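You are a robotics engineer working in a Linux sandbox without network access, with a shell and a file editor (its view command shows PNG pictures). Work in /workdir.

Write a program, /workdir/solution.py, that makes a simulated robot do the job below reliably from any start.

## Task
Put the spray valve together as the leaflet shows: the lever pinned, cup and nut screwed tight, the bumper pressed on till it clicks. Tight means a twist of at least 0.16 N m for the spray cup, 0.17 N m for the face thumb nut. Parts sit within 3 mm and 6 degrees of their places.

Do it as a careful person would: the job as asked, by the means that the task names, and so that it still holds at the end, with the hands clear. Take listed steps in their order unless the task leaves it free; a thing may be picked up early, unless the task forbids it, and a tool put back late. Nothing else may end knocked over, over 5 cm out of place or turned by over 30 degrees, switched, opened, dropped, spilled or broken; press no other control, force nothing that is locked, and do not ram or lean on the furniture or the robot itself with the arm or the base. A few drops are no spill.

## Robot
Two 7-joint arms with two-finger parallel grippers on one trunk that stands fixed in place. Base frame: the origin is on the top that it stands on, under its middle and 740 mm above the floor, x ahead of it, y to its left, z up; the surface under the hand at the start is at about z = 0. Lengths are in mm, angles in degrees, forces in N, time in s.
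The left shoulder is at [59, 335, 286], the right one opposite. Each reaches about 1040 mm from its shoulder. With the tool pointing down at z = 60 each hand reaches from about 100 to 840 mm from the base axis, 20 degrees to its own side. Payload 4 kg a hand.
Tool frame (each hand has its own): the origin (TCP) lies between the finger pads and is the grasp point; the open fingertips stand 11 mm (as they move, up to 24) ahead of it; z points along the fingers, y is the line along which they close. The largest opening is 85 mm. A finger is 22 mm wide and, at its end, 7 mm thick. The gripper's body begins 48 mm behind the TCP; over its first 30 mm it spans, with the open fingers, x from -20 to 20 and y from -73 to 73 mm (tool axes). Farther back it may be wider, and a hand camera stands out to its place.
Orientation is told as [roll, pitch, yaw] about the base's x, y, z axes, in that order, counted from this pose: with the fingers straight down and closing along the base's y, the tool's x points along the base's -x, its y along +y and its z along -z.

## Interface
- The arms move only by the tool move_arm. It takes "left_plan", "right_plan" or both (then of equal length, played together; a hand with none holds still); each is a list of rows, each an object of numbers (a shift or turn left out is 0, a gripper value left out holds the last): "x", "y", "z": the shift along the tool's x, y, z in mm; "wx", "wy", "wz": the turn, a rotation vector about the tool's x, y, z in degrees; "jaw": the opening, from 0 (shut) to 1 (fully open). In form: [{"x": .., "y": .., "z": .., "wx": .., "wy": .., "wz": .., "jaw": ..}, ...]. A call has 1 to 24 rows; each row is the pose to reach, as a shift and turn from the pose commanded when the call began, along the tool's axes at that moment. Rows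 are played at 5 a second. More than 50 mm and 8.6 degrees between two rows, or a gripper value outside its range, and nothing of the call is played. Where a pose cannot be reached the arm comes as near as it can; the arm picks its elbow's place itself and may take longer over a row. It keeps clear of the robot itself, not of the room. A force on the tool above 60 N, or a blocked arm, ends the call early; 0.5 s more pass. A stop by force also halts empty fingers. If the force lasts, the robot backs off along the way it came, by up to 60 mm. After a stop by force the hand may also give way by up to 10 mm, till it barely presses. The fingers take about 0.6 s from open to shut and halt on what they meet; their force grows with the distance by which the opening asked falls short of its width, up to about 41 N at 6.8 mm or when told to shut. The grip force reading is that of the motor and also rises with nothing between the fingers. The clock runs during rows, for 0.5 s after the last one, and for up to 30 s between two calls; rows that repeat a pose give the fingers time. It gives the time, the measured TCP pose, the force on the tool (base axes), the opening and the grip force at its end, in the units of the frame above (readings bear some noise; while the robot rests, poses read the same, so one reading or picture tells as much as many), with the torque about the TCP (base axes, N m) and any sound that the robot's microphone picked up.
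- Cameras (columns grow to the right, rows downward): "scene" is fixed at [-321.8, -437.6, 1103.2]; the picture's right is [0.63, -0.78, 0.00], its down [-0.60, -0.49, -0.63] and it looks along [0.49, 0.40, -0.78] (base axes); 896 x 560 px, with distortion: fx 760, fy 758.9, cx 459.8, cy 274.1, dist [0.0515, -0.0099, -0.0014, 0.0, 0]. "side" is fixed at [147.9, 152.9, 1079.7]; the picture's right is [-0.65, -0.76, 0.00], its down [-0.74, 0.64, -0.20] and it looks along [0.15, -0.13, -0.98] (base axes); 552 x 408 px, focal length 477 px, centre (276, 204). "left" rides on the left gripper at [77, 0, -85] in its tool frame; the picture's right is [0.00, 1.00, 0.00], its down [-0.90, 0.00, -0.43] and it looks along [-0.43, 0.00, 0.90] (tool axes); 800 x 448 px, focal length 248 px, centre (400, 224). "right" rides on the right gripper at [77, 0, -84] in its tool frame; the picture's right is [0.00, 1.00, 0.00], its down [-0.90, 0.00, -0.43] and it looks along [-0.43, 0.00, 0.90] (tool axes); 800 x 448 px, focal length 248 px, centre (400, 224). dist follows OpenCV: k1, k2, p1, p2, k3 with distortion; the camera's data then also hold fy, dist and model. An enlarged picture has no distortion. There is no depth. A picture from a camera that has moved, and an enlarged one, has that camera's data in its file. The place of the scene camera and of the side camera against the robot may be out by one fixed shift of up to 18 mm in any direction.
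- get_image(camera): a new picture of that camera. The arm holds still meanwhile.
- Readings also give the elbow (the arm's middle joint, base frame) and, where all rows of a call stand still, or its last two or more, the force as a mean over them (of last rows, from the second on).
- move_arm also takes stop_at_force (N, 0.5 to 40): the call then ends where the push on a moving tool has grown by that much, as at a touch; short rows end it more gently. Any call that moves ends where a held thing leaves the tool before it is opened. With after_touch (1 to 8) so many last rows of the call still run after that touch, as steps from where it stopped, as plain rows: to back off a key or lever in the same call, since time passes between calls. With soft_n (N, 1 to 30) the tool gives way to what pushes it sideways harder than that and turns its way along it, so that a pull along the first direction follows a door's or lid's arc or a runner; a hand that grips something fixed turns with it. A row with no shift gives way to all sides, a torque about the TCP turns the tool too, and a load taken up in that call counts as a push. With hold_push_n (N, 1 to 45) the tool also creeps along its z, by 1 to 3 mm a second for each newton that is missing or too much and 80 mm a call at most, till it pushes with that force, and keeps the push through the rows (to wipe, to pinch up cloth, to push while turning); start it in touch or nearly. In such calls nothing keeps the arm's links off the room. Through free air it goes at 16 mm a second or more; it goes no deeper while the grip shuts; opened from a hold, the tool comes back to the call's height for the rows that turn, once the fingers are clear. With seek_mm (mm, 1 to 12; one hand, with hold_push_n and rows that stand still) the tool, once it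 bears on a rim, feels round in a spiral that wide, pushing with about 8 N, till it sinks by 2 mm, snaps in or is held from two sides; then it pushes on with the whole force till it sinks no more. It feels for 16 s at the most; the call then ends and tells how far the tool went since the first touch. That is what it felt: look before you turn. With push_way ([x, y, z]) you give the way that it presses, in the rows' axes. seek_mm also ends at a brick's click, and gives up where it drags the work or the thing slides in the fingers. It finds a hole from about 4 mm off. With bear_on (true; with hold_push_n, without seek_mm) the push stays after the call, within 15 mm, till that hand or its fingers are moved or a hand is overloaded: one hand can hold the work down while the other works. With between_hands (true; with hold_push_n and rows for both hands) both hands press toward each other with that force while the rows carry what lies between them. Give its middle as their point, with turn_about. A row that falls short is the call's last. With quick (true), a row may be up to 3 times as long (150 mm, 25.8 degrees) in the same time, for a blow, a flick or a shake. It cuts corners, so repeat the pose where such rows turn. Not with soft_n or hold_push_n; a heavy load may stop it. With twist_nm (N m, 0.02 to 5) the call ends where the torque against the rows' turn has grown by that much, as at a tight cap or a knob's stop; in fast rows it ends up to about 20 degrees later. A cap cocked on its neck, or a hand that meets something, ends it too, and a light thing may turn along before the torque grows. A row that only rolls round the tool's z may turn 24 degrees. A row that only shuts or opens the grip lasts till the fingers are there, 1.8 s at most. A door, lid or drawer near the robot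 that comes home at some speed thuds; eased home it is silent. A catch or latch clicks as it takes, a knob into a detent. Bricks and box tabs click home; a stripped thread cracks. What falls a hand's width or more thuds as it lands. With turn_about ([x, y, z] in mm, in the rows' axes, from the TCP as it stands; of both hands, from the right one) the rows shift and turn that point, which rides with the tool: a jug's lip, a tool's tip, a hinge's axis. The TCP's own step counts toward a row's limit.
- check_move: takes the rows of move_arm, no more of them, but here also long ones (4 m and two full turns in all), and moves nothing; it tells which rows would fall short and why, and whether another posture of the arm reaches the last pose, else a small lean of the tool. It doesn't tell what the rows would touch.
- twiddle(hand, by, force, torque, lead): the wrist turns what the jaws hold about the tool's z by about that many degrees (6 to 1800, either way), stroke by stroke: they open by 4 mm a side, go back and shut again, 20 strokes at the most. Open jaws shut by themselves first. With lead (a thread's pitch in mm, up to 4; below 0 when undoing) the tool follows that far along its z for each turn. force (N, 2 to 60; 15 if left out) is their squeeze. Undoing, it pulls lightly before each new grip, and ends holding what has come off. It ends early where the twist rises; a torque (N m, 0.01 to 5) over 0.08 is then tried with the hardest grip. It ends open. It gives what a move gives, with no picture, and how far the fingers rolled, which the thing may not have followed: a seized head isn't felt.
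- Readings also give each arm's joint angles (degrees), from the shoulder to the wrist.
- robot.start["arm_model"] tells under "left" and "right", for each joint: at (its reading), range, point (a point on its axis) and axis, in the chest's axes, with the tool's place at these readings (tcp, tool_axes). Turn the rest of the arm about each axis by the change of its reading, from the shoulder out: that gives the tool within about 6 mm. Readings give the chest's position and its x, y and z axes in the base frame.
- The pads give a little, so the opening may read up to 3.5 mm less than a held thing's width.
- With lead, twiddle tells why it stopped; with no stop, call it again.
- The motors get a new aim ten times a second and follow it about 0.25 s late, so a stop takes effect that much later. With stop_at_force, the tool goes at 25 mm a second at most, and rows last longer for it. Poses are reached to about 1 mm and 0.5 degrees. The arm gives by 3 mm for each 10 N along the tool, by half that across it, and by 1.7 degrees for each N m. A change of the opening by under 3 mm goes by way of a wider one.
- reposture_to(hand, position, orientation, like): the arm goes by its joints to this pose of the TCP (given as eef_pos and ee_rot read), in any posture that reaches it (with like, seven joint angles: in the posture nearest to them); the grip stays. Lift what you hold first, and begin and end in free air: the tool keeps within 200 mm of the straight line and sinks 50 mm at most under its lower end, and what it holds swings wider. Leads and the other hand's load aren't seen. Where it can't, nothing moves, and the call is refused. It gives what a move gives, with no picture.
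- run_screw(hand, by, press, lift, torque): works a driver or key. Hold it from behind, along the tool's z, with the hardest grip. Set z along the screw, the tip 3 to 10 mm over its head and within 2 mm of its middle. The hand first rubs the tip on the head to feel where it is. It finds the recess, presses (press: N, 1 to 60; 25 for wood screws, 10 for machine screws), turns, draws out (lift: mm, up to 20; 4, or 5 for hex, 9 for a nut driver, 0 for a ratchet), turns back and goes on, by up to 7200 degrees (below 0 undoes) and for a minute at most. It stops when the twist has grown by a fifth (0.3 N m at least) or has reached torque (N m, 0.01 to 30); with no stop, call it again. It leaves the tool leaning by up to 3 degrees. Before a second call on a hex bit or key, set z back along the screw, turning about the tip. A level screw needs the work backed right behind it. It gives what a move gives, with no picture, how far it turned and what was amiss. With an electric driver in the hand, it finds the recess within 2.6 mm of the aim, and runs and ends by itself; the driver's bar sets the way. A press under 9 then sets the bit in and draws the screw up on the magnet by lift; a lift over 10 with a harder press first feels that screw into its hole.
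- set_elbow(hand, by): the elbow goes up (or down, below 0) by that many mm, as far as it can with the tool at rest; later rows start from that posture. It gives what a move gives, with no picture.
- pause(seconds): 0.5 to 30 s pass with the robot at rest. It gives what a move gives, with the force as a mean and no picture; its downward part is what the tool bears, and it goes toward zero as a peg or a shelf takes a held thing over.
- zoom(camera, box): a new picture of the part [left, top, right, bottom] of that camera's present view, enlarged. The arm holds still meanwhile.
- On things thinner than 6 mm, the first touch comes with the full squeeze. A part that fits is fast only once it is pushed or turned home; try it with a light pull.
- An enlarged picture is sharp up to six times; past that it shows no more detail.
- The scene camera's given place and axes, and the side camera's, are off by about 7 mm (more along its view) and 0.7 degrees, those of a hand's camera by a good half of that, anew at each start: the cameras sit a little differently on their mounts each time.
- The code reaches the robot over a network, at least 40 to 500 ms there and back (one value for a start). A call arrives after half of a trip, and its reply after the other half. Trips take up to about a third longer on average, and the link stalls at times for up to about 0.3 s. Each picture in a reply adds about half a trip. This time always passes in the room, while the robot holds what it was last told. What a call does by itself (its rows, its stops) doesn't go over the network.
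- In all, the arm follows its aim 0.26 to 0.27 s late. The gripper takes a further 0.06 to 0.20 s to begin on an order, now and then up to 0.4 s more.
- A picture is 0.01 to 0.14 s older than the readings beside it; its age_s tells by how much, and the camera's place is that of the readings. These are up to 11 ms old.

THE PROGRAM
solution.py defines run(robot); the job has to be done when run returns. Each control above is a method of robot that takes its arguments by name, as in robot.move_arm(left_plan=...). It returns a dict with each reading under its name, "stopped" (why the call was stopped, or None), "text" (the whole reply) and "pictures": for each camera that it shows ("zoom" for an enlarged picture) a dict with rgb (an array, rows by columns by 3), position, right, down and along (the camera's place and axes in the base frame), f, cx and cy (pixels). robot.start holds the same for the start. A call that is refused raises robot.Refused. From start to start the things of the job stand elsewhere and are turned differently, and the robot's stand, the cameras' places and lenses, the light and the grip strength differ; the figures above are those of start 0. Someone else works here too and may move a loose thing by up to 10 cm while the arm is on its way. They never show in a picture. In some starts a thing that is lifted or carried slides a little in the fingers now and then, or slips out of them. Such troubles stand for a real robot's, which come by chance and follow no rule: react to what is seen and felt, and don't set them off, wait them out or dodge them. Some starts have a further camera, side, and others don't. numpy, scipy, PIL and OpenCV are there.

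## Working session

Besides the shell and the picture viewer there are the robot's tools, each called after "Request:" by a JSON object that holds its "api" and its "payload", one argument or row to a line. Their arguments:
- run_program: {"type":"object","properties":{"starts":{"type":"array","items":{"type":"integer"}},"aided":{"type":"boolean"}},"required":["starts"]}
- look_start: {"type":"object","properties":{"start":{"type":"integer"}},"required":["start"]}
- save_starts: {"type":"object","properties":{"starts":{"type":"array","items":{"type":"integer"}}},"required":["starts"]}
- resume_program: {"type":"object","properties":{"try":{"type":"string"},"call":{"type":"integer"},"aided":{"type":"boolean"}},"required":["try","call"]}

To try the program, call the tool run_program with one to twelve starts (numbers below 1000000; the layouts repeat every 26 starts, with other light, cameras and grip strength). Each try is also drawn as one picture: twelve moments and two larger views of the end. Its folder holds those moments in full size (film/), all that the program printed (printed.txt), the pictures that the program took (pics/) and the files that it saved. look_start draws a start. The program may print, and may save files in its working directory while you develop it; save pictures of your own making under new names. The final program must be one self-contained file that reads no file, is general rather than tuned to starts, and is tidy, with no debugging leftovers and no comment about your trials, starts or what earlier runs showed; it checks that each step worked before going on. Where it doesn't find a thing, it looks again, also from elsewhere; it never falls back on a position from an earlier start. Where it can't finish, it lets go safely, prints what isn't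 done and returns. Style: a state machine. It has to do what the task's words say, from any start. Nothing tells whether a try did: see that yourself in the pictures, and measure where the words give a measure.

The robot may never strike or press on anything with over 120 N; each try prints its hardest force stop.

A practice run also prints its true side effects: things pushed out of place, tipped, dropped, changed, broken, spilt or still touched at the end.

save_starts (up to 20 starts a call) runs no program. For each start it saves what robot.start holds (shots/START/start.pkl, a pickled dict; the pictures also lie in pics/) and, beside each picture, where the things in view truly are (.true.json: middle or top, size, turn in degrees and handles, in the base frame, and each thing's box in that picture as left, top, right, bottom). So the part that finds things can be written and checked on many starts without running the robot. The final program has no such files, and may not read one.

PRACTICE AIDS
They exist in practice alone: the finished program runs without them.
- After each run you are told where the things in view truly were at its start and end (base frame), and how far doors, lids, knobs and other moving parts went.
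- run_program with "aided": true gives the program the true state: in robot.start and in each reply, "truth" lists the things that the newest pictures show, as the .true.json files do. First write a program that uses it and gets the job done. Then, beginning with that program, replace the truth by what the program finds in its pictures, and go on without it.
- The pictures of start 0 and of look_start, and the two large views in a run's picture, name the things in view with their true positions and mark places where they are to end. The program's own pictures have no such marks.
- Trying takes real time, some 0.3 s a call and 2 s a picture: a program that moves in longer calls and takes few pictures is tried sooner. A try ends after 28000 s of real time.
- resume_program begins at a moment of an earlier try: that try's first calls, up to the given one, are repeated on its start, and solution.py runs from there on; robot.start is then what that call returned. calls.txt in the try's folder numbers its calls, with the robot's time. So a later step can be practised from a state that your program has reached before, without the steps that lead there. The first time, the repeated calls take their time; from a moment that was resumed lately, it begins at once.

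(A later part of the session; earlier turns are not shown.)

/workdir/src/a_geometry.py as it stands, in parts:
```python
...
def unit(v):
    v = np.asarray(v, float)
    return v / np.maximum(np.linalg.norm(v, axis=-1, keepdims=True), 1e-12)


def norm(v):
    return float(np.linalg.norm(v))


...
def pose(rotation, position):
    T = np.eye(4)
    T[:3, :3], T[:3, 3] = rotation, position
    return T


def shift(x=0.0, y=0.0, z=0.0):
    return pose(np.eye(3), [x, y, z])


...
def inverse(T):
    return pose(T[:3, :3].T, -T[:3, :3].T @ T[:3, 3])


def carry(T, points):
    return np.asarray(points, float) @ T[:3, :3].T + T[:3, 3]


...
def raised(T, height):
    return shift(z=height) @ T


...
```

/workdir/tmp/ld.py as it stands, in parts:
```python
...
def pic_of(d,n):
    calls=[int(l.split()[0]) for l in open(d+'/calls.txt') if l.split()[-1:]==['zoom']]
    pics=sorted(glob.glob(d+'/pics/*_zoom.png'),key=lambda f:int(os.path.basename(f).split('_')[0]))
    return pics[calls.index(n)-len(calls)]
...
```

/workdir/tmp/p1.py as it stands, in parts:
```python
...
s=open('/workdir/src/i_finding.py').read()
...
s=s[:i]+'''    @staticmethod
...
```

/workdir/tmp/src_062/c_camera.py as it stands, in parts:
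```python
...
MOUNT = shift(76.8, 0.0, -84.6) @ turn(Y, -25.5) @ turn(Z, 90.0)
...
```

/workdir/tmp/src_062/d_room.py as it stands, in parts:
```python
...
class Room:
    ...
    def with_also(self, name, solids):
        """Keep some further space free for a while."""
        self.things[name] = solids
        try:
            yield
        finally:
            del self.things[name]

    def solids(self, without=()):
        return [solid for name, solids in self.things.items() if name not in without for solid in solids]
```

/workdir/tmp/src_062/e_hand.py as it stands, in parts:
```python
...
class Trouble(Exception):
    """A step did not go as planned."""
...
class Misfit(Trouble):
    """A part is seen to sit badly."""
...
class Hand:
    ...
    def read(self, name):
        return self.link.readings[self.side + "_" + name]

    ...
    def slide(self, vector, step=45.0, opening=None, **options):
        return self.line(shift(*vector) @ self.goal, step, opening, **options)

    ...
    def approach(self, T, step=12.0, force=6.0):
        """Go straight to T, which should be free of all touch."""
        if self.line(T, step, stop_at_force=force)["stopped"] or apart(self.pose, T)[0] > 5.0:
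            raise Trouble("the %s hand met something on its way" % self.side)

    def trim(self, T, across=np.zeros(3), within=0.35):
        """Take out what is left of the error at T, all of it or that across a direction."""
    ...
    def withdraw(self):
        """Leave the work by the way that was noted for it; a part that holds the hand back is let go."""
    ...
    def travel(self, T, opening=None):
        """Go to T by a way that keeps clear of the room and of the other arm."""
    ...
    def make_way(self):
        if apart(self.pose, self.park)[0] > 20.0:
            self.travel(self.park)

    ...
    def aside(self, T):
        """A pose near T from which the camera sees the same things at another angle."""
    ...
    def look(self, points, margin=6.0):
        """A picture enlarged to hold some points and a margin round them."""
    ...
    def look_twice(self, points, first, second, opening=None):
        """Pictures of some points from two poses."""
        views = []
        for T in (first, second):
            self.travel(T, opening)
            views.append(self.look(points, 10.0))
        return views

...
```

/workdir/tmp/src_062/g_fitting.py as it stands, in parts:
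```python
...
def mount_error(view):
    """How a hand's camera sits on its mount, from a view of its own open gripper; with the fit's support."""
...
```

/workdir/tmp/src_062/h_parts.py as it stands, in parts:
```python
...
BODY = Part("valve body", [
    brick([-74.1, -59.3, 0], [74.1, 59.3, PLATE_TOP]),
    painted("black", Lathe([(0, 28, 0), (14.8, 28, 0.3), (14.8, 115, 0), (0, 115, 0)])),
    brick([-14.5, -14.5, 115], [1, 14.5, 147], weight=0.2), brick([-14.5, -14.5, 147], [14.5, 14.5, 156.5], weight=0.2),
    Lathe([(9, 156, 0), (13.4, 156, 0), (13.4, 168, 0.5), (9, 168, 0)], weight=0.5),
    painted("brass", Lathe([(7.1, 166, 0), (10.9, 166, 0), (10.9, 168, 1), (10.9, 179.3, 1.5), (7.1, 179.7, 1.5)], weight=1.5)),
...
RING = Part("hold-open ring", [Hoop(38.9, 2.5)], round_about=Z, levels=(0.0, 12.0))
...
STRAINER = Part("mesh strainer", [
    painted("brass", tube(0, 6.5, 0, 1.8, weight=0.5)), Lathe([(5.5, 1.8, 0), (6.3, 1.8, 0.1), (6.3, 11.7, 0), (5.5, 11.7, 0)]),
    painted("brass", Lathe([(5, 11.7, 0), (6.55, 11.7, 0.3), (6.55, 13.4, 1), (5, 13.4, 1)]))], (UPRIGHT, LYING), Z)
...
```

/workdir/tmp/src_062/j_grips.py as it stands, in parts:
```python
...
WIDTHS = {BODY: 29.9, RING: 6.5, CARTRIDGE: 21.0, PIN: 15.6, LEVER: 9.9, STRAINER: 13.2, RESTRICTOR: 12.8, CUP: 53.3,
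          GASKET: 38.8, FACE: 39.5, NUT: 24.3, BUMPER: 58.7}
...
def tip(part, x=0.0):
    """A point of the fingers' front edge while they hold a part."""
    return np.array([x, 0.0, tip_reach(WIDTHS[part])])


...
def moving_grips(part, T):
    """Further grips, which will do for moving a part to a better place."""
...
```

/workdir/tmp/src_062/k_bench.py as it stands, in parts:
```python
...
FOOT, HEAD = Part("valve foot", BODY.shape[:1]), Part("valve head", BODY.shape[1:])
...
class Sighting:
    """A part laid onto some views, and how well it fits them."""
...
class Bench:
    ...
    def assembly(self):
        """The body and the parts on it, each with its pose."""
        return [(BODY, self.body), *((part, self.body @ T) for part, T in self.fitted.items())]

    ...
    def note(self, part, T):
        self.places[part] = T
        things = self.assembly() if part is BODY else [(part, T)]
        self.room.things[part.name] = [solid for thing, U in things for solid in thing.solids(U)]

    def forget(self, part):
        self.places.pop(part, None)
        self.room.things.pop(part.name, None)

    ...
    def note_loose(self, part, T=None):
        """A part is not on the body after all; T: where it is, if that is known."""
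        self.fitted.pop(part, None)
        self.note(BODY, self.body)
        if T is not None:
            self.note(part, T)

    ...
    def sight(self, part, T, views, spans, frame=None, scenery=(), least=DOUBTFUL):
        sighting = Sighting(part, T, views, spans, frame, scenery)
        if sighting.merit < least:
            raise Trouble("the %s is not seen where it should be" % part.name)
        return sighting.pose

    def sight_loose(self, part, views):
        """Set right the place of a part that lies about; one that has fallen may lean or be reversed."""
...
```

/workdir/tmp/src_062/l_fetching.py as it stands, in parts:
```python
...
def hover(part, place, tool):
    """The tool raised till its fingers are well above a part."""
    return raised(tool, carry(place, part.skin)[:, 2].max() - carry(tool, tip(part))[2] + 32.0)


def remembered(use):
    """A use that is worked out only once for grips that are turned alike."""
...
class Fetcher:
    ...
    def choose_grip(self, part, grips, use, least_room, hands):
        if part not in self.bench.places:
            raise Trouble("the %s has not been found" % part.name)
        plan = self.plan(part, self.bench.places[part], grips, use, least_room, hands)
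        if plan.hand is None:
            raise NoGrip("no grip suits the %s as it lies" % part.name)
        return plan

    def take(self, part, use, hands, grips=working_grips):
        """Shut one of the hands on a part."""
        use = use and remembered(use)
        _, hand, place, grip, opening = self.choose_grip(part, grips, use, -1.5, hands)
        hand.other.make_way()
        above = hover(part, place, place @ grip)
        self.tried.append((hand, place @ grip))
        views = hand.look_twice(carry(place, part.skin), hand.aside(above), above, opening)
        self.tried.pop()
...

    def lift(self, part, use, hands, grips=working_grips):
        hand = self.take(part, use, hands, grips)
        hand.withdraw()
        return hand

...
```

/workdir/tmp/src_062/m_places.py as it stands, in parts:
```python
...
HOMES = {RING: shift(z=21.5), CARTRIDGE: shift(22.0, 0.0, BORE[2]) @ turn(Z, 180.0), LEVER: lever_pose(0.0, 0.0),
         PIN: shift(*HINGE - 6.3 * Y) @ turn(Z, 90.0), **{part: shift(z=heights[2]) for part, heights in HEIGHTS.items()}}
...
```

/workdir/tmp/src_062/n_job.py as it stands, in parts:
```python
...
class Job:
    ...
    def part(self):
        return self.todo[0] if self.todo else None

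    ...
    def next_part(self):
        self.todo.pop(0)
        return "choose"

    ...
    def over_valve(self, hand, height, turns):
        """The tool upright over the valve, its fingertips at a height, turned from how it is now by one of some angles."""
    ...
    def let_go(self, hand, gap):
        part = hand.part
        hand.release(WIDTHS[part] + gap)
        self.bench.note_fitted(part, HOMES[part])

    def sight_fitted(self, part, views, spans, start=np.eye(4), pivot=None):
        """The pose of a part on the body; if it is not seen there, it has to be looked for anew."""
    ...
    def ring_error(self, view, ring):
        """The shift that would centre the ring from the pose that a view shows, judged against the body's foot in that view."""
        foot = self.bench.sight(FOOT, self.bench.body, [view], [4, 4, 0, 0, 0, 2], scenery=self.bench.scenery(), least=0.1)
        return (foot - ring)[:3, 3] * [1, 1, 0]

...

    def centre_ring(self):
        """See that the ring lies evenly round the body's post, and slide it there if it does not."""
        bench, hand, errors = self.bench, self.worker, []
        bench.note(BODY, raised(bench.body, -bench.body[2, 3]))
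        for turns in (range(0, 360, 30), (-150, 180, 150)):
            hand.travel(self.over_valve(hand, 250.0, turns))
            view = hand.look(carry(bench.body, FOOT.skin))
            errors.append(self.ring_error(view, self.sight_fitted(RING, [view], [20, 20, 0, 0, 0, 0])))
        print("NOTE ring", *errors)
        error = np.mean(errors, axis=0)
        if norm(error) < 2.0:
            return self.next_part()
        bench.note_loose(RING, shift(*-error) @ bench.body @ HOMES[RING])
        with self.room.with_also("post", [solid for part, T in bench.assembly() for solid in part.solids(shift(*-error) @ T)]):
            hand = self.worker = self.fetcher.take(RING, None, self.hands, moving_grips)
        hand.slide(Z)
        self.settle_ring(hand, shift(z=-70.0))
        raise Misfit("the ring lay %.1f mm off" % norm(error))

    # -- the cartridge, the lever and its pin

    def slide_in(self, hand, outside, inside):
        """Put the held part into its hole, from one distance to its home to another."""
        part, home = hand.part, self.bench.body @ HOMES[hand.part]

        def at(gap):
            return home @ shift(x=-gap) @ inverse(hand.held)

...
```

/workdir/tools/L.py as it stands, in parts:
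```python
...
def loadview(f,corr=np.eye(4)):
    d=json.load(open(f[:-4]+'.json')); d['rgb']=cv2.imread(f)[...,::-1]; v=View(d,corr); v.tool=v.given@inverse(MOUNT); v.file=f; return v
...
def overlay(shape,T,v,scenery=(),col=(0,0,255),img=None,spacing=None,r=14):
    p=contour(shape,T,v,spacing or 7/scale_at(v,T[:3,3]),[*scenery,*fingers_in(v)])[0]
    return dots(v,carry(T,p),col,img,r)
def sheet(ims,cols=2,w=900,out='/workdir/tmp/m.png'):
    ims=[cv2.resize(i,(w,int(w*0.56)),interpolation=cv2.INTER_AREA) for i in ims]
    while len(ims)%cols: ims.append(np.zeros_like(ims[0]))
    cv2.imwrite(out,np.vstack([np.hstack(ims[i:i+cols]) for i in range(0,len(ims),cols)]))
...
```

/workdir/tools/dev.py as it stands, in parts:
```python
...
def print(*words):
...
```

```bash
cd /workdir/tmp && cat > t5.py <<'E'
exec(open('ld.py').read())
d='/workdir/runs/063_start70'
body=shift(340,77,0)
cor=[mount_error(loadview(pic_of(d,n)))[0] for n in (1,2)]
def V(n,c,opening):
    v=loadview(pic_of(d,n)); v.pose=v.given@c; v.tool=v.given@inverse(MOUNT); v.opening=opening; return v
ims=[]
sc=[(BODY.shape,body)]
for n,kind in [(106,'h'),(108,'h'),(110,'h'),(130,'o'),(133,'h'),(153,'o'),(156,'h'),(158,'h'),(160,'h'),(182,'o'),(185,'h'),(187,'h'),(206,'o'),(209,'h'),(211,'h'),(213,'h'),(236,'o'),(239,'h'),(241,'h'),(243,'h')]:
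    c=cor[0] if n<120 else cor[1]
    v=V(n,c,{'t':12,'o':14,'h':6.3}[kind])
    r0=Sighting(RING,body@HOMES[RING],[v],[8,8,0,0,0,0],scenery=sc)
    r=Sighting(RING,r0.pose,[v],[3,3,4,4,4,0],scenery=sc)
    print(n,kind,'eye',v.eye,'toolz',v.tool[:3,2].round(2),'flat',(r0.pose-body)[:3,3],'%.2f'%r0.merit,'free',(r.pose-body)[:3,3],r.pose[:2,2]*57,'%.2f'%r.merit)
    if n in (110,153,160,209): ims.append(overlay(RING.shape,r0.pose,v,sc))
sheet(ims,2,800)
E
python t5.py; grep -n "def sheet" -A12 ../tools/L.py; grep -n "class Sighting" -A32 ../src/i_finding.py; grep -n "^FOOT\|^HEAD" -A2 ../src/*.py
```

```text
106 h eye [331.2 133.6 152.9] toolz [-0.5 -0.7 -0.6] flat [ -3.4 -11.   21.5] 0.38 free [-1.9 -8.3 25.7] [2.3 2.4] 0.56
108 h eye [330.2 138.2 153.7] toolz [-0.5 -0.7 -0.6] flat [-3.2 -9.9 21.5] 0.39 free [-3.6 -7.8 24.7] [-2.2 -0.2] 0.47
110 h eye [330.9 136.1 153.5] toolz [-0.5 -0.7 -0.6] flat [-3.6 -9.9 21.5] 0.37 free [-3.  -9.5 24.5] [-2.6  0.6] 0.47
130 o eye [285.8  16.6 149.5] toolz [ 0.1  0.9 -0.4] flat [-2.7 -0.2 21.5] 0.42 free [-2.7 -0.3 21.4] [-0.1 -0.6] 0.42
133 h eye [285.8  16.7 149.4] toolz [ 0.1  0.9 -0.4] flat [-0.4 -2.9 21.5] 0.34 free [-0.4 -3.3 21.6] [ 0.2 -1.1] 0.35
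153 o eye [285.8  12.1 149.3] toolz [ 0.2  0.9 -0.4] flat [-2.2 -3.2 21.5] 0.42 free [-0.1 -1.5 20.2] [2.4 1.1] 0.47
156 h eye [285.2  12.3 149.7] toolz [ 0.2  0.9 -0.4] flat [-0.6 -5.5 21.5] 0.34 free [-0.8 -6.9 21.1] [ 2.1 -4. ] 0.47
158 h eye [283.4  15.4 150.8] toolz [ 0.2  0.9 -0.4] flat [-2.1 -1.  21.5] 0.31 free [-2.7 -2.9 21.4] [ 2.2 -3.7] 0.37
160 h eye [283.6  14.1 150.6] toolz [ 0.2  0.9 -0.4] flat [-1.8 -2.4 21.5] 0.30 free [-2.2 -4.1 22. ] [ 0.6 -2.7] 0.36
182 o eye [282.4  12.2 148.7] toolz [ 0.2  0.9 -0.4] flat [-1.6 -1.3 21.5] 0.38 free [-1.4 -1.6 21.2] [ 0.7 -1. ] 0.41
185 h eye [282.1  12.5 148.8] toolz [ 0.2  0.9 -0.4] flat [-3.  -5.8 21.5] 0.33 free [-3.  -6.  21.8] [ 0.4 -0.3] 0.34
187 h eye [282.5  13.7 148.9] toolz [ 0.2  0.9 -0.4] flat [-2.6 -4.5 21.5] 0.31 free [-3.1 -5.6 21.8] [-0.5 -1.9] 0.34
206 o eye [283.7  12.2 149.3] toolz [ 0.1  0.9 -0.4] flat [-2.1 -2.3 21.5] 0.40 free [-2.  -2.6 21.1] [ 0.2 -1.4] 0.43
209 h eye [284.   11.4 149.9] toolz [ 0.1  0.9 -0.4] flat [-1.6 -7.7 21.5] 0.31 free [-1.1 -9.9 25.8] [-1.9  1. ] 0.36
211 h eye [284.8  18.1 150.7] toolz [ 0.1  0.9 -0.4] flat [ 2.2 -2.9 21.5] 0.34 free [ 2.4 -3.2 19.5] [-2.5 -1.1] 0.46
213 h eye [284.9  18.  149.4] toolz [ 0.1  0.9 -0.4] flat [-2.7 -2.5 21.5] 0.32 free [-2.8 -3.1 21.7] [-0.2 -1.7] 0.35
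236 o eye [285.2  12.8 149.1] toolz [ 0.2  0.9 -0.4] flat [-2.4 -3.5 21.5] 0.41 free [-2.3 -3.5 21.3] [-0.  -0.4] 0.42
239 h eye [285.3  12.8 149.2] toolz [ 0.2  0.9 -0.4] flat [-1.3 -9.9 21.5] 0.29 free [-0.8 -9.3 21. ] [3.3 0.8] 0.37
241 h eye [284.4  20.7 150.1] toolz [ 0.2  0.9 -0.4] flat [ 0.8 -3.5 21.5] 0.32 free [ 1.6 -3.6 19.1] [-2.1 -0.7] 0.42
243 h eye [285.5  20.9 149.9] toolz [ 0.2  0.9 -0.4] flat [-0.5 -0.6 21.5] 0.29 free [-0.8 -1.3 22.3] [0.5 0.1] 0.31
18:def sheet(ims,cols=2,w=900,out='/workdir/tmp/m.png'):
19-    ims=[cv2.resize(i,(w,int(w*0.56)),interpolation=cv2.INTER_AREA) for i in ims]
20-    while len(ims)%cols: ims.append(np.zeros_like(ims[0]))
21-    cv2.imwrite(out,np.vstack([np.hstack(ims[i:i+cols]) for i in range(0,len(ims),cols)]))
22-def V(run,n,side,opening=None,kind='zoom'):
23-    v=loadview(glob.glob('/workdir/runs/%03d_*/pics/%03d_%s.png'%(run,n,kind))[0],he(HE0[side])); v.opening=opening; return v
24-def tune(make,p0,jobs,names=None,steps=(0.6,0.4,0.25,0.2,0.15),prior=1.0):
25-    """jobs: list of (views, pose function of p, scenery); make(p)->shape. Least squares on all of p."""
26-    p=np.array(p0,float)
27-    E={id(v):Edges(v.rgb,1.2) for vs,_,_ in jobs for v in vs}
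28-    for slack in steps:
29-        A,Ob,Me,W=[],[],[],[]
30-        shapes=[make(p+0.02*e) for e in np.eye(len(p))]; sh=make(p)
../src/k_bench.py:6:FOOT, HEAD = Part("valve foot", BODY.shape[:1]), Part("valve head", BODY.shape[1:])
../src/k_bench.py-7-# Where the left hand looks from (x, y, z and its camera's bearing), in turn; the right one mirrors it.
../src/k_bench.py-8-STATIONS = ((300, 230, 470, 180), (400, 120, 430, 0), (200, 90, 380, -50), (480, 440, 440, 180), (290, 560, 400, 10))
```

View /workdir/tmp/m.png

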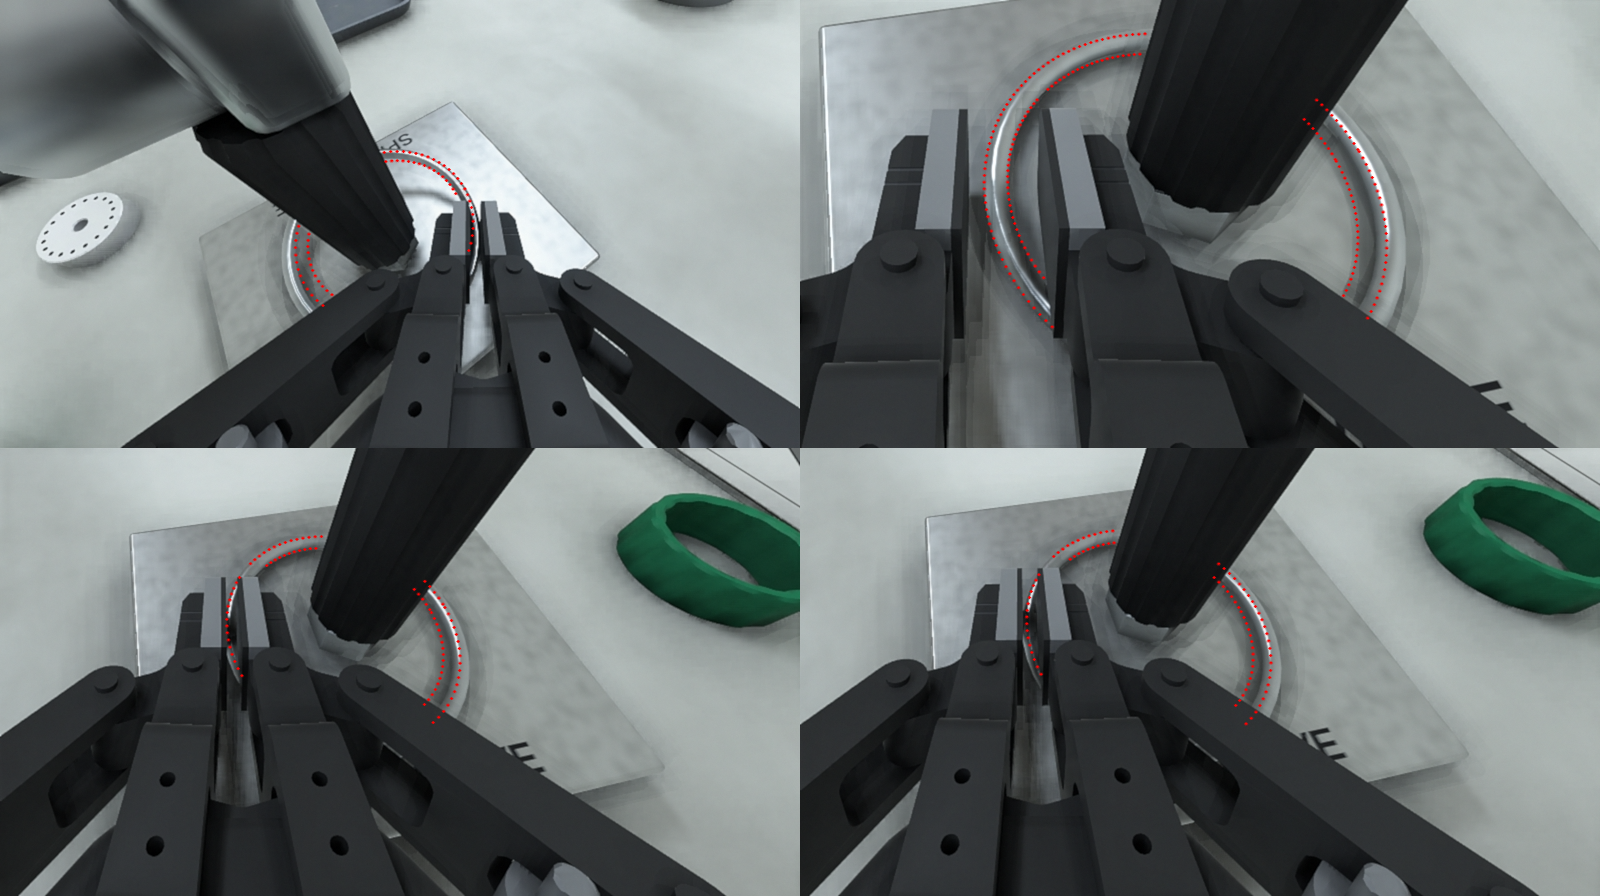

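```bash
cd /workdir && grep -n "class Sighting" -A32 src/*.py | cut -d- -f3- ; grep -n "class Hoop" -A32 src/f_shapes.py
```

```text
src/k_bench.py:11:class Sighting:
    """A part laid onto some views, and how well it fits them."""

    def __init__(self, part, T, views, spans, frame=None, scenery=()):
        frame = shift(*part.centre(T)) if frame is None else frame
        fit = Fit(part.shape, T, views, spans, frame, scenery, part.grain)
        self.pose, self.support = fit.pose, fit.support
        self.merit = fit.support * likeness(part, fit.pose, views, scenery)


class Bench:
    """What is known of the things on the table."""

    def __init__(self, room, hands):
        self.room, self.hands = room, hands
        self.fixtures, self.places, self.fitted, self.mistakes = [], {}, {}, []
        self.cradles, self.fallen = {}, set()

    @property
    def body(self):
        return self.places[BODY]

    def assembly(self):
        """The body and the parts on it, each with its pose."""
        return [(BODY, self.body), *((part, self.body @ T) for part, T in self.fitted.items())]

    def in_hand(self):
        return [(hand.part, hand.pose @ hand.held) for hand in self.hands if hand.part]

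    def scenery(self, *without):
        """What may hide a part near the body."""
        things = [(part.shape, T) for part, T in self.assembly() + self.in_hand() if part not in without]
        return things + [finger for hand in self.hands if hand.part for finger in fingers(hand.pose, hand.opening)]
63:class Hoop(Lathe):
64-    """A ring of round wire."""
65-
66-    def __init__(self, radius, wire):
67-        super().__init__([(radius + wire * heading(a)[0], wire * heading(a)[1], 0) for a in range(0, 360, 30)])
68-        self.radius, self.wire = radius, wire
69-
70-    def skin(self):
71-        return np.vstack([super().skin() + self.wire * Z, super().skin() - self.wire * Z])
72-
73-    def edges(self, eye, spacing):
74-        out = np.array([heading(a) for a in np.arange(0, 360, np.degrees(spacing / self.radius))])
75-        along = np.cross(Z, out)
76-        aside = unit(np.cross(along, eye - self.radius * out))
77-        return ((np.hstack([self.radius * out + side * self.wire * aside, along]), 1.0) for side in (-1, 1))
78-
79-
80-class Prism(Piece):
81-    """An outline in x and y drawn out from one z to another."""
82-
83-    def __init__(self, outline, first, last, T=np.eye(4), weight=1.0):
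84-        super().__init__(outline, T, weight)
85-        self.ends = first, last
86-
87-    def holds(self, p):
88-        return self.within(p[..., 0], p[..., 1]) & (p[..., 2] > self.ends[0] + 0.15) & (p[..., 2] < self.ends[1] - 0.15)
89-
90-    def edges(self, eye, spacing):
91-        corners = np.hstack([self.outline, np.zeros((len(self.outline), 1))])
92-        for before, a, b in zip(np.roll(corners, 1, 0), corners, np.roll(corners, -1, 0)) if self.weight > 0 else ():
93-            for z in self.ends:
94-                yield self.stroke(a + z * Z, b + z * Z, spacing), self.weight
95-            if angle_between(a - before, b - a) > 35.0:
```

```bash
cd /workdir && sed -n 80,200p tools/dev.py; cat tools/mk.sh; sed -n 1,97p src/l_fetching.py; grep -n "def hover" -A12 src/*.py; grep -n "def note_loose" -A14 src/k_bench.py; grep -n "def note_fitted" -A8 src/k_bench.py; grep -n "def note(" -A8 src/k_bench.py;  grep -n "def level" -A8 src/k_bench.py; grep -n "def tip\b\|def tip(\|def tip_reach" -A5 src/*.py
```

```text
    t = TRUTH.get(key)
    note = ""
    if t and t["at"] >= views[0].number:
        c = self.pose[:3, 3] + 90 * Z if key == "body" else part.centre(self.pose)
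        note = " err=%s tilt=%s" % (_f(c - t["centre"]), t["tilt"])
        if key == "body": note += " dyaw=%.1f" % wrap(bearing(self.pose[:3, 0]) - t["yaw"])
    d = inverse(T) @ self.pose
    print("  SEE %s %s sp=%s sup=%.2f merit=%.2f moved=%s/%s%s (%.1fs)" % (key, [v.number for v in views], _f(spans, 0), self.support, self.merit, _f(part.centre(self.pose) - part.centre(T)), _f(turn_vector(d)), note, _time.process_time() - t0))
    with open("sights.pkl", "ab") as f:
        _pickle.dump(dict(part=part.name, start=T, pose=self.pose, spans=spans, frame=frame, merit=self.merit, truth=t,
                          views=[(v.number, v.side, v.pose, v.opening) for v in views],
                          scenery=[(next((p.name for p in _ALL.values() if p.shape is s), "finger"), U) for s, U in scenery]), f)


Sighting.__init__ = _sighting
_plain_find = Bench.find_part


def _find_part(self, survey, part, known, *more):
    merit, T = _plain_find(self, survey, part, known, *more)
    t = TRUTH.get(part.name.split()[-1])
    if merit < 0.35 or t and T is not None and norm(part.centre(T)[:2] - t["centre"][:2]) > 4:
        print("  FIND %s %.2f %s truth %s" % (part.name, merit, None if T is None else _f(part.centre(T), 0), t and (t["centre"], t["tilt"])))
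    return merit, T


Bench.find_part = _find_part
_plain_plan = Fetcher.choose_grip


def _plan(self, part, *a):
    t0 = _time.process_time()
    p = _plain_plan(self, part, *a)
    print("  PLAN %s %s cost=%.0f cam=%.0f open=%.0f tcp=%s (%.1fs)" % (part.name, p.hand.side, p.cost, bearing((p.place @ p.grip)[:3, 0]), p.opening, _f((p.place @ p.grip)[:3, 3]), _time.process_time() - t0))
    return p


Fetcher.choose_grip = _plan
_plain_enter = Job.enter


def _enter(self, state):
    if state != "choose":
        b = self.bench
        name = lambda p: p and p.name
        _pickle.dump(dict(state=state, part=name(self.part), todo=[p.name for p in self.todo], cradles={p.name: v for p, v in b.cradles.items()}, fallen=[name(p) for p in b.fallen], sounds=self.link.sounds, brought=[p.name for p in self.brought], worker=self.worker.side, holder=self.holder and self.holder.side,
                          hands=[(h.correction, h.bias, h.aim, name(h.part), h.held, h.width, h.way_out) for h in self.hands],
                          fixtures=[(p.name, T) for p, T in b.fixtures], places={p.name: T for p, T in b.places.items()},
                          fitted={p.name: T for p, T in b.fitted.items()}, things=self.room.things,
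                          start=_START[0], count=_count[0]), open("state_%d.pkl" % _count[0], "wb"))
        line = ""
        if "body" in TRUTH and b.fitted:
            t = TRUTH["body"]
            B = shift(*t["centre"][:2]) @ turn(Z, t["yaw"])
            line = " ".join("%s%s/%d" % (k[:4], _f(carry(inverse(B), TRUTH[k]["centre"]), 0), TRUTH[k]["tilt"]) for k in [p.name.split()[-1] for p in b.fitted][-2:] if k in TRUTH)
        print("STATE %s %s call=%d t=%.0f real=%.0f %s" % (state, name(self.part), _count[0], self.link.readings["time_s"], _time.time() - _T0[0], line))
    if _STOP[0] and _STOP[0](self, state):
        return "end"
    return _plain_enter(self, state)


Job.enter = _enter
_START, _T0, _STOP = [None], [0.0], [None]


def run(robot):
    _T0[0] = _time.time()
    conf = _json.load(open("/workdir/tmp/conf.json"))
    if conf.get("stop"):
        _STOP[0] = eval("lambda job, state: " + conf["stop"])
    if "arm_model" in robot.start and robot.start["time_s"] < 1.0:
        _START[0] = {"arm_model": robot.start["arm_model"], "chest position": robot.start["chest position"]}
        _note_truth(robot.start)
        return Job(robot).run()
    s = min((_pickle.load(open(f if f.startswith("/") else "/workdir/" + f, "rb")) for f in conf["resume"].split(",")),
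            key=lambda s: sum(norm(h[2][:3, 3] - robot.start[side + "_eef_pos"]) for h, side in zip(s["hands"], ("left", "right"))))
    _START[0], _count[0] = s["start"], s["count"]
    robot.start = {**robot.start, **s["start"], "pictures": _pickle.load(open("/workdir/shots/0/start.pkl", "rb"))["pictures"]}
    job = Job(robot)
    hand = {h.side: h for h in job.hands}
    job.worker, job.holder = hand[s["worker"]], hand.get(s["holder"])
    job.todo = [_ALL[n] for n in s["todo"]] if "todo" in s else [p for p in job.todo[:-1] if p.name not in s["done"]] + [RING]
    job.bench.cradles, job.bench.fallen = {_ALL[n]: v for n, v in s.get("cradles", {}).items()}, {_ALL.get(n) for n in s.get("fallen", [])}
    job.link.sounds = s.get("sounds", [])
    job.brought = {_ALL[n] for n in s.get("brought", [])}
    for h, row in zip(job.hands, s["hands"]):
        h.correction, h.bias, h.aim, name, h.held, h.width, h.way_out = row
        h.part = _ALL.get(name)
    b = job.bench
    b.fixtures = [(_ALL[n], T) for n, T in s["fixtures"]]
    b.places, b.fitted = ({_ALL[n]: T for n, T in s[k].items()} for k in ("places", "fitted"))
    job.room.things = s["things"]
    job.run(conf.get("state") or s["state"])
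#!/bin/bash
# usage: [EXP=file] mk.sh [stop expression] [resume pickle] [state] -> solution.py made of src + dev
cd /workdir; cat src/[a-z]_*.py tools/dev.py $EXP > solution.py; python -m py_compile solution.py
python -c "import json,sys; a=sys.argv[1:]+['']*3; json.dump({'stop':a[0],'resume':a[1] and '/workdir/'+a[1],'state':a[2]},open('/workdir/tmp/conf.json','w'))" "$@"


# ---------------------------------------------------------------- fetching
# A way is a list of tool poses. A use is a function: for a hand and its grip it gives the cost and the way of what is to be done.

Plan = collections.namedtuple("Plan", "cost hand place grip opening")
NO_WAY = (np.inf, None)


class NoGrip(Trouble):
    """A part cannot be taken as it lies."""


def cheapest(rows):
    return min([NO_WAY, *rows], key=lambda row: row[0])


def hover(part, place, tool):
    """The tool raised till its fingers are well above a part."""
    return raised(tool, carry(place, part.skin)[:, 2].max() - carry(tool, tip(part))[2] + 32.0)


def remembered(use):
    """A use that is worked out only once for grips that are turned alike."""
    known = {}

    def recall(hand, grip):
        key = hand, grip[:3, :3].round(2).tobytes()
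        if key not in known:
            known[key] = use(hand, grip)
        return known[key]

    return recall


class Fetcher:
    """Takes parts up with grips that suit their use, and sets them down."""

    def __init__(self, bench):
        self.bench, self.room, self.hands = bench, bench.room, bench.hands
        self.tried = []

    def best_way(self, hand, part, ways):
        """The cost and the poses of the way that suits a hand best."""
        solids = self.room.solids((BODY.name, part.name, "stand")) + hand.other.solids(parked=True)
        return cheapest((hand.cost(way, WIDTHS[part], solids), way) for way in ways)

    def fitting(self, part, hands):
        """The use of putting a part onto the body, by one of the hands."""
        return lambda hand, grip: self.best_way(hand, part, fitting_ways(part, self.bench.body, grip)) if hand in hands else NO_WAY

    def setting(self, part, hands):
        """The use of setting a part down, if that can be where one of the hands can then take it for fitting."""
        fitting, stages = remembered(self.fitting(part, hands)), {}

        def stage_cost(place):
            cost = self.plan(part, place, working_grips, fitting, 2.0).cost
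            return cost if cost < np.inf else 500.0 + self.plan(part, place, moving_grips, None, 2.0).cost

        def stages_for(rest):
            for places in self.bench.free_places(part, rest):
                yield from zip(map(stage_cost, places) if part.has_yaw(rest) else [*map(stage_cost, places[:1])] * len(places), places)

        def use(hand, grip):
            rest, best = rest_for(part, grip), NO_WAY
            if rest.round(1).tobytes() not in stages:
                stages[rest.round(1).tobytes()] = sorted(stages_for(rest), key=lambda row: row[0])
            solids, opening = self.room.solids((part.name,)) + hand.other.solids(parked=True), WIDTHS[part] + 14.0
            for cost, place in stages[rest.round(1).tobytes()]:
                way = [hover(part, place, place @ grip), place @ grip]
                if cost < best[0] and clearance(carry(way[1], hand_skin(opening)), above_floor(solids)) > 5.0:
                    best = cheapest([best, (cost + hand.cost(way, opening, solids), way)])
            return best

        return use

    def plan(self, part, T, grips, use, least_room, hands=None):
        """The cheapest of the grips that leave the fingers enough room; a grip or a hand that has been tried in vain costs more."""
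        solids = self.room.solids((part.name, "stand", part.name + " cradle" if part.round_about is X else ""))
        best, reaches = Plan(np.inf, *[None] * 4), {}
        for penalty, place, grip, opening in sorted(grips(part, T), key=lambda row: row[0]):
            if penalty >= best.cost:
                break
            tool, skin = place @ grip, np.vstack([hand_skin(opening), hand_skin(WIDTHS[part])])
            tips = carry(tool, skin[skin[:, 2] > -60.0])
            room, room_above = clearance(np.array([tips, tips + 4.0 * Z]), solids, 6.0)
            penalty += 6.0 * (6.0 - room_above) + 150.0 * np.clip(1.0 - room, 0.0, 1.0)
            penalty += 60.0 * sum(np.dot(apart(tool, other), [1.0, 0.5]) < 12.0 for _, other in self.tried)
            for hand in (hands or self.hands) if room >= least_room and penalty < best.cost else ():
                cost, reach = penalty + (use(hand, grip)[0] if use else 0.0), (hand, tool[:3, :3].round(2).tobytes(), opening)
                cost += 50.0 * sum(user is hand and apart(tool, other)[0] < 40.0 for user, other in self.tried)
                if cost < best.cost and reach not in reaches:
                    reaches[reach] = hand.cost([hover(part, place, tool), tool], opening, solids + hand.other.solids(parked=True))
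                if cost + reaches.get(reach, np.inf) < best.cost:
                    best = Plan(cost + reaches[reach], hand, place, grip, opening)
        return best

src/l_fetching.py:18:def hover(part, place, tool):
src/l_fetching.py-19-    """The tool raised till its fingers are well above a part."""
src/l_fetching.py-20-    return raised(tool, carry(place, part.skin)[:, 2].max() - carry(tool, tip(part))[2] + 32.0)
src/l_fetching.py-21-
src/l_fetching.py-22-
src/l_fetching.py-23-def remembered(use):
src/l_fetching.py-24-    """A use that is worked out only once for grips that are turned alike."""
src/l_fetching.py-25-    known = {}
src/l_fetching.py-26-
src/l_fetching.py-27-    def recall(hand, grip):
src/l_fetching.py-28-        key = hand, grip[:3, :3].round(2).tobytes()
src/l_fetching.py-29-        if key not in known:
src/l_fetching.py-30-            known[key] = use(hand, grip)
59:    def note_loose(self, part, T=None):
60-        """A part is not on the body after all; T: where it is, if that is known."""
61-        self.fitted.pop(part, None)
62-        self.note(BODY, self.body)
63-        if T is not None:
64-            self.note(part, T)
65-
66-    def tray_under(self, point):
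67-        return next((T for part, T in self.fixtures if part is TRAY and np.all(np.abs(carry(inverse(T), point)[:2]) < [168, 128])), None)
68-
69-    def level(self, part, point):
70-        """The height of what a part lies on at a point."""
71-        if part is BODY:
72-            return 0.0
73-        if BODY in self.places and np.all(np.abs(carry(inverse(self.body), point)[:2]) < BODY.high[:2]):
54:    def note_fitted(self, part, T):
55-        self.forget(part)
56-        self.fitted[part] = T
57-        self.note(BODY, self.body)
58-
59-    def note_loose(self, part, T=None):
60-        """A part is not on the body after all; T: where it is, if that is known."""
61-        self.fitted.pop(part, None)
62-        self.note(BODY, self.body)
45:    def note(self, part, T):
46-        self.places[part] = T
47-        things = self.assembly() if part is BODY else [(part, T)]
48-        self.room.things[part.name] = [solid for thing, U in things for solid in thing.solids(U)]
49-
50-    def forget(self, part):
51-        self.places.pop(part, None)
52-        self.room.things.pop(part.name, None)
53-
69:    def level(self, part, point):
70-        """The height of what a part lies on at a point."""
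71-        if part is BODY:
72-            return 0.0
73-        if BODY in self.places and np.all(np.abs(carry(inverse(self.body), point)[:2]) < BODY.high[:2]):
74-            return PLATE_TOP
75-        if self.tray_under(point) is None:
76-            return 0.0
77-        return part.levels[1] if norm((point - self.cradles.get(part, point))[:2]) < 12.0 else TRAY_FLOOR
src/d_room.py:10:def tip_reach(opening):
src/d_room.py-11-    """How far the fingertips stand ahead of the TCP."""
src/d_room.py-12-    return 24.3 - 57.15 + np.sqrt(57.15 ** 2 - (opening / 2 - 5.6) ** 2)
src/d_room.py-13-
src/d_room.py-14-
src/d_room.py-15-def spaced(corners, spacing):
--
src/j_grips.py:26:def tip(part, x=0.0):
src/j_grips.py-27-    """A point of the fingers' front edge while they hold a part."""
src/j_grips.py-28-    return np.array([x, 0.0, tip_reach(WIDTHS[part])])
src/j_grips.py-29-
src/j_grips.py-30-
src/j_grips.py-31-def ring_grip(lean):
```

```bash
cd /workdir && python - <<'E'
import re
p='src/l_fetching.py'; s=open(p).read()
old=s[s.index('    def take(self, part, use, hands, grips=working_grips):'):s.index('    def lift(self, part')]
new='''    def straddle(self, part, plan):
        """Lower the open fingers on either side of a part."""
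        _, hand, place, grip, opening = plan
        tool, above = place @ grip, hover(part, place, place @ grip)
        self.tried.append((hand, tool))
        hand.travel(above, opening)
        hand.way_out = [above]
        hand.approach(raised(tool, 8.0), 5.0, 4.0)
        hand.trim(raised(tool, 8.0), Z, 0.6)
        # For a shallow hold the fingers go down till they touch.
        depth = part.high[2] - carry(grip, [tip(part, -11.0), tip(part, 11.0)])[:, 2].min()
        shallow = part in (RING, STRAINER) and depth < 4.0
        touched = hand.slide(((tool - hand.pose)[2, 3] - 3.0 * shallow) * Z, 1.5, stop_at_force=4.0 - shallow)["stopped"]
        if (hand.pose - tool)[2, 3] > 2.5:
            raise Trouble("the fingers have met something at the %s" % part.name)
        lying = self.bench.places[part]
        self.bench.sight(part, lying, [hand.look(carry(lying, part.skin))], [1.5, 1.5, 0, 0, 0, 0], least=0.1)
        if not (touched or shallow):
            hand.trim(tool, within=0.7)

    def take(self, part, use, hands, grips=working_grips):
        """Shut one of the hands on a part."""
        use = use and remembered(use)
        _, hand, place, grip, opening = self.choose_grip(part, grips, use, -1.5, hands)
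        hand.other.make_way()
        above = hover(part, place, place @ grip)
        self.tried.append((hand, place @ grip))
        views = hand.look_twice(carry(place, part.skin), hand.aside(above), above, opening)
        self.tried.pop()
        self.bench.sight_loose(part, views)
        plan = self.choose_grip(part, grips, use, 0.0, [hand])
        self.straddle(part, plan)
        hand.grip(part, shift(*(inverse(hand.pose) @ plan.place @ plan.grip)[:3, 3] * [1, 0, 1]) @ inverse(plan.grip))
        self.tried.pop()
        self.bench.forget(part)
        return hand

'''
open(p,'w').write(s.replace(old,new))
p='src/n_job.py'; s=open(p).read()
old=s[s.index('    def centre_ring(self):'):s.index('    # -- the cartridge, the lever and its pin')]
new='''    def sight_ring(self):
        """The ring's middle and the shift that would centre it, seen from above on two sides."""
        bench, hand, rows = self.bench, self.worker, []
        bench.note(BODY, raised(bench.body, -bench.body[2, 3]))
        for turns in (range(0, 360, 30), (-150, 180, 150)):
            hand.travel(self.over_valve(hand, 250.0, turns))
            view = hand.look(carry(bench.body, FOOT.skin))
            ring = self.sight_fitted(RING, [view], [20, 20, 0, 0, 0, 0])
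            rows.append((ring[:3, 3], self.ring_error(view, ring)))
        print("NOTE ring", *(row[1] for row in rows))
        return np.mean(rows, axis=0)

    def push_ring(self, middle, error):
        """Shift the ring with its wire loose between the fingers, since a pinch would swing it aside."""
        def grips(part, T):
            return [(penalty + 200.0 * abs(unit(error) @ place[:3, 0]), place, *rest) for penalty, place, *rest in moving_grips(part, T)]

        bench, slack = self.bench, 1.5
        bench.note_loose(RING, shift(*middle))
        with self.room.with_also("post", [solid for part, T in bench.assembly() for solid in part.solids(shift(*-error) @ T)]):
            plan = self.fetcher.choose_grip(RING, grips, None, 0.0, self.hands)
        hand = self.worker = plan.hand
        hand.other.make_way()
        self.fetcher.straddle(RING, plan)
        push = plan.place[:3, 1] * (error @ plan.place[:3, 1])
        end = shift(*push + 0.5 * slack * unit(push)) @ plan.place @ plan.grip
        hand.slide(Z, opening=WIDTHS[RING] + slack)
        hand.slide((end - hand.pose)[:3, 3] * [1, 1, 0], 3.0, stop_at_force=4.0)
        hand.trim(end, Z)
        hand.way_out = [hand.goal @ shift(z=-25.0), hand.goal @ shift(z=-70.0)]
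        self.let_go(hand, 5.5)
        hand.withdraw()

    def centre_ring(self):
        """See that the ring lies evenly round the body's post, and push it there if it does not."""
        middle, error = self.sight_ring()
        if norm(error) < 2.0:
            return self.next_part()
        self.push_ring(middle, error)
        raise Misfit("the ring lay %.1f mm off" % norm(error))

'''
open(p,'w').write(s.replace(old,new))
E
cat tools/L.py | head -16; ls runs/061_start72/*.pkl | head -3; grep "STATE centre_ring" runs/061*/log.txt runs/060*/log.txt | cut -c1-140
```

```text
import glob,pickle,json,sys,os
sys.path.insert(0,'/workdir/tools')
exec(''.join(open(f).read() for f in sorted(glob.glob('/workdir/src/[a-z]_*.py')))+open('/workdir/tools/dev_old.py').read())
from montage import montage
_d=pickle.load(open('/workdir/shots/0/start.pkl','rb'))
LK={h:Linkage(_d['arm_model'][h],np.array(_d['chest position']),h) for h in('left','right')}
def he(v): return placed(turn(np.array(v[3:])),v[:3])
def loadview(f,corr=np.eye(4)):
    d=json.load(open(f[:-4]+'.json')); d['rgb']=cv2.imread(f)[...,::-1]; v=View(d,corr); v.tool=v.given@inverse(MOUNT); v.file=f; return v
def dots(v,pts,col=(0,0,255),img=None,r=10):
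    im=v.rgb[...,::-1].copy() if img is None else img
    for p in v.project(pts).reshape(-1,2):
        if np.all(np.abs(p)<5000): cv2.circle(im,tuple((p*16).round().astype(int).tolist()),r,col,-1,cv2.LINE_AA,4)
    return im
def overlay(shape,T,v,scenery=(),col=(0,0,255),img=None,spacing=None,r=14):
    p=contour(shape,T,v,spacing or 7/scale_at(v,T[:3,3]),[*scenery,*fingers_in(v)])[0]
runs/061_start72/sights.pkl
runs/061_start72/state_0.pkl
runs/061_start72/state_118.pkl
runs/061_start51/log.txt:STATE centre_ring hold-open ring call=101 t=182 real=383 
runs/061_start51/log.txt:STATE centre_ring hold-open ring call=496 t=1136 real=2322 
runs/061_start52/log.txt:STATE centre_ring hold-open ring call=107 t=186 real=388 
runs/061_start52/log.txt:STATE centre_ring hold-open ring call=494 t=1145 real=2279 
runs/061_start53/log.txt:STATE centre_ring hold-open ring call=123 t=239 real=511 
runs/061_start53/log.txt:STATE centre_ring hold-open ring call=541 t=1327 real=2772 
runs/061_start55/log.txt:STATE centre_ring hold-open ring call=90 t=159 real=376 
runs/061_start55/log.txt:STATE centre_ring hold-open ring call=504 t=1152 real=2301 
runs/061_start56/log.txt:STATE centre_ring hold-open ring call=72 t=112 real=265 
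runs/061_start56/log.txt:STATE centre_ring hold-open ring call=744 t=1504 real=3087 
runs/061_start57/log.txt:STATE centre_ring hold-open ring call=101 t=216 real=444 
runs/061_start57/log.txt:STATE centre_ring hold-open ring call=518 t=1313 real=2410 
runs/061_start58/log.txt:STATE centre_ring hold-open ring call=87 t=159 real=354 
runs/061_start58/log.txt:STATE centre_ring hold-open ring call=453 t=1154 real=2345 
runs/061_start72/log.txt:STATE centre_ring hold-open ring call=81 t=139 real=327 
runs/061_start72/log.txt:STATE centre_ring hold-open ring call=521 t=1245 real=2487 
runs/060_start21/log.txt:STATE centre_ring hold-open ring call=70 t=116 real=219 
runs/060_start21/log.txt:STATE centre_ring hold-open ring call=458 t=1097 real=2265 
runs/060_start22/log.txt:STATE centre_ring hold-open ring call=87 t=149 real=276 
runs/060_start22/log.txt:STATE centre_ring hold-open ring call=112 t=191 real=351 
runs/060_start22/log.txt:STATE centre_ring hold-open ring call=134 t=231 real=444 
runs/060_start22/log.txt:STATE centre_ring hold-open ring call=157 t=269 real=540 
runs/060_start22/log.txt:STATE centre_ring hold-open ring call=531 t=1205 real=2549 
runs/060_start23/log.txt:STATE centre_ring hold-open ring call=95 t=198 real=359 
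runs/060_start23/log.txt:STATE centre_ring hold-open ring call=469 t=1245 real=2547 
runs/060_start24/log.txt:STATE centre_ring hold-open ring call=81 t=145 real=283 
runs/060_start24/log.txt:STATE centre_ring hold-open ring call=433 t=1016 real=2307 
runs/060_start25/log.txt:STATE centre_ring hold-open ring call=101 t=205 real=374 
runs/060_start46/log.txt:STATE centre_ring hold-open ring call=87 t=146 real=285 
runs/060_start54/log.txt:STATE centre_ring hold-open ring call=121 t=194 real=394 
runs/060_start54/log.txt:STATE centre_ring hold-open ring call=624 t=1410 real=2809 
runs/060_start61/log.txt:STATE centre_ring hold-open ring call=87 t=170 real=307 
runs/060_start61/log.txt:STATE centre_ring hold-open ring call=490 t=1202 real=2621 
```

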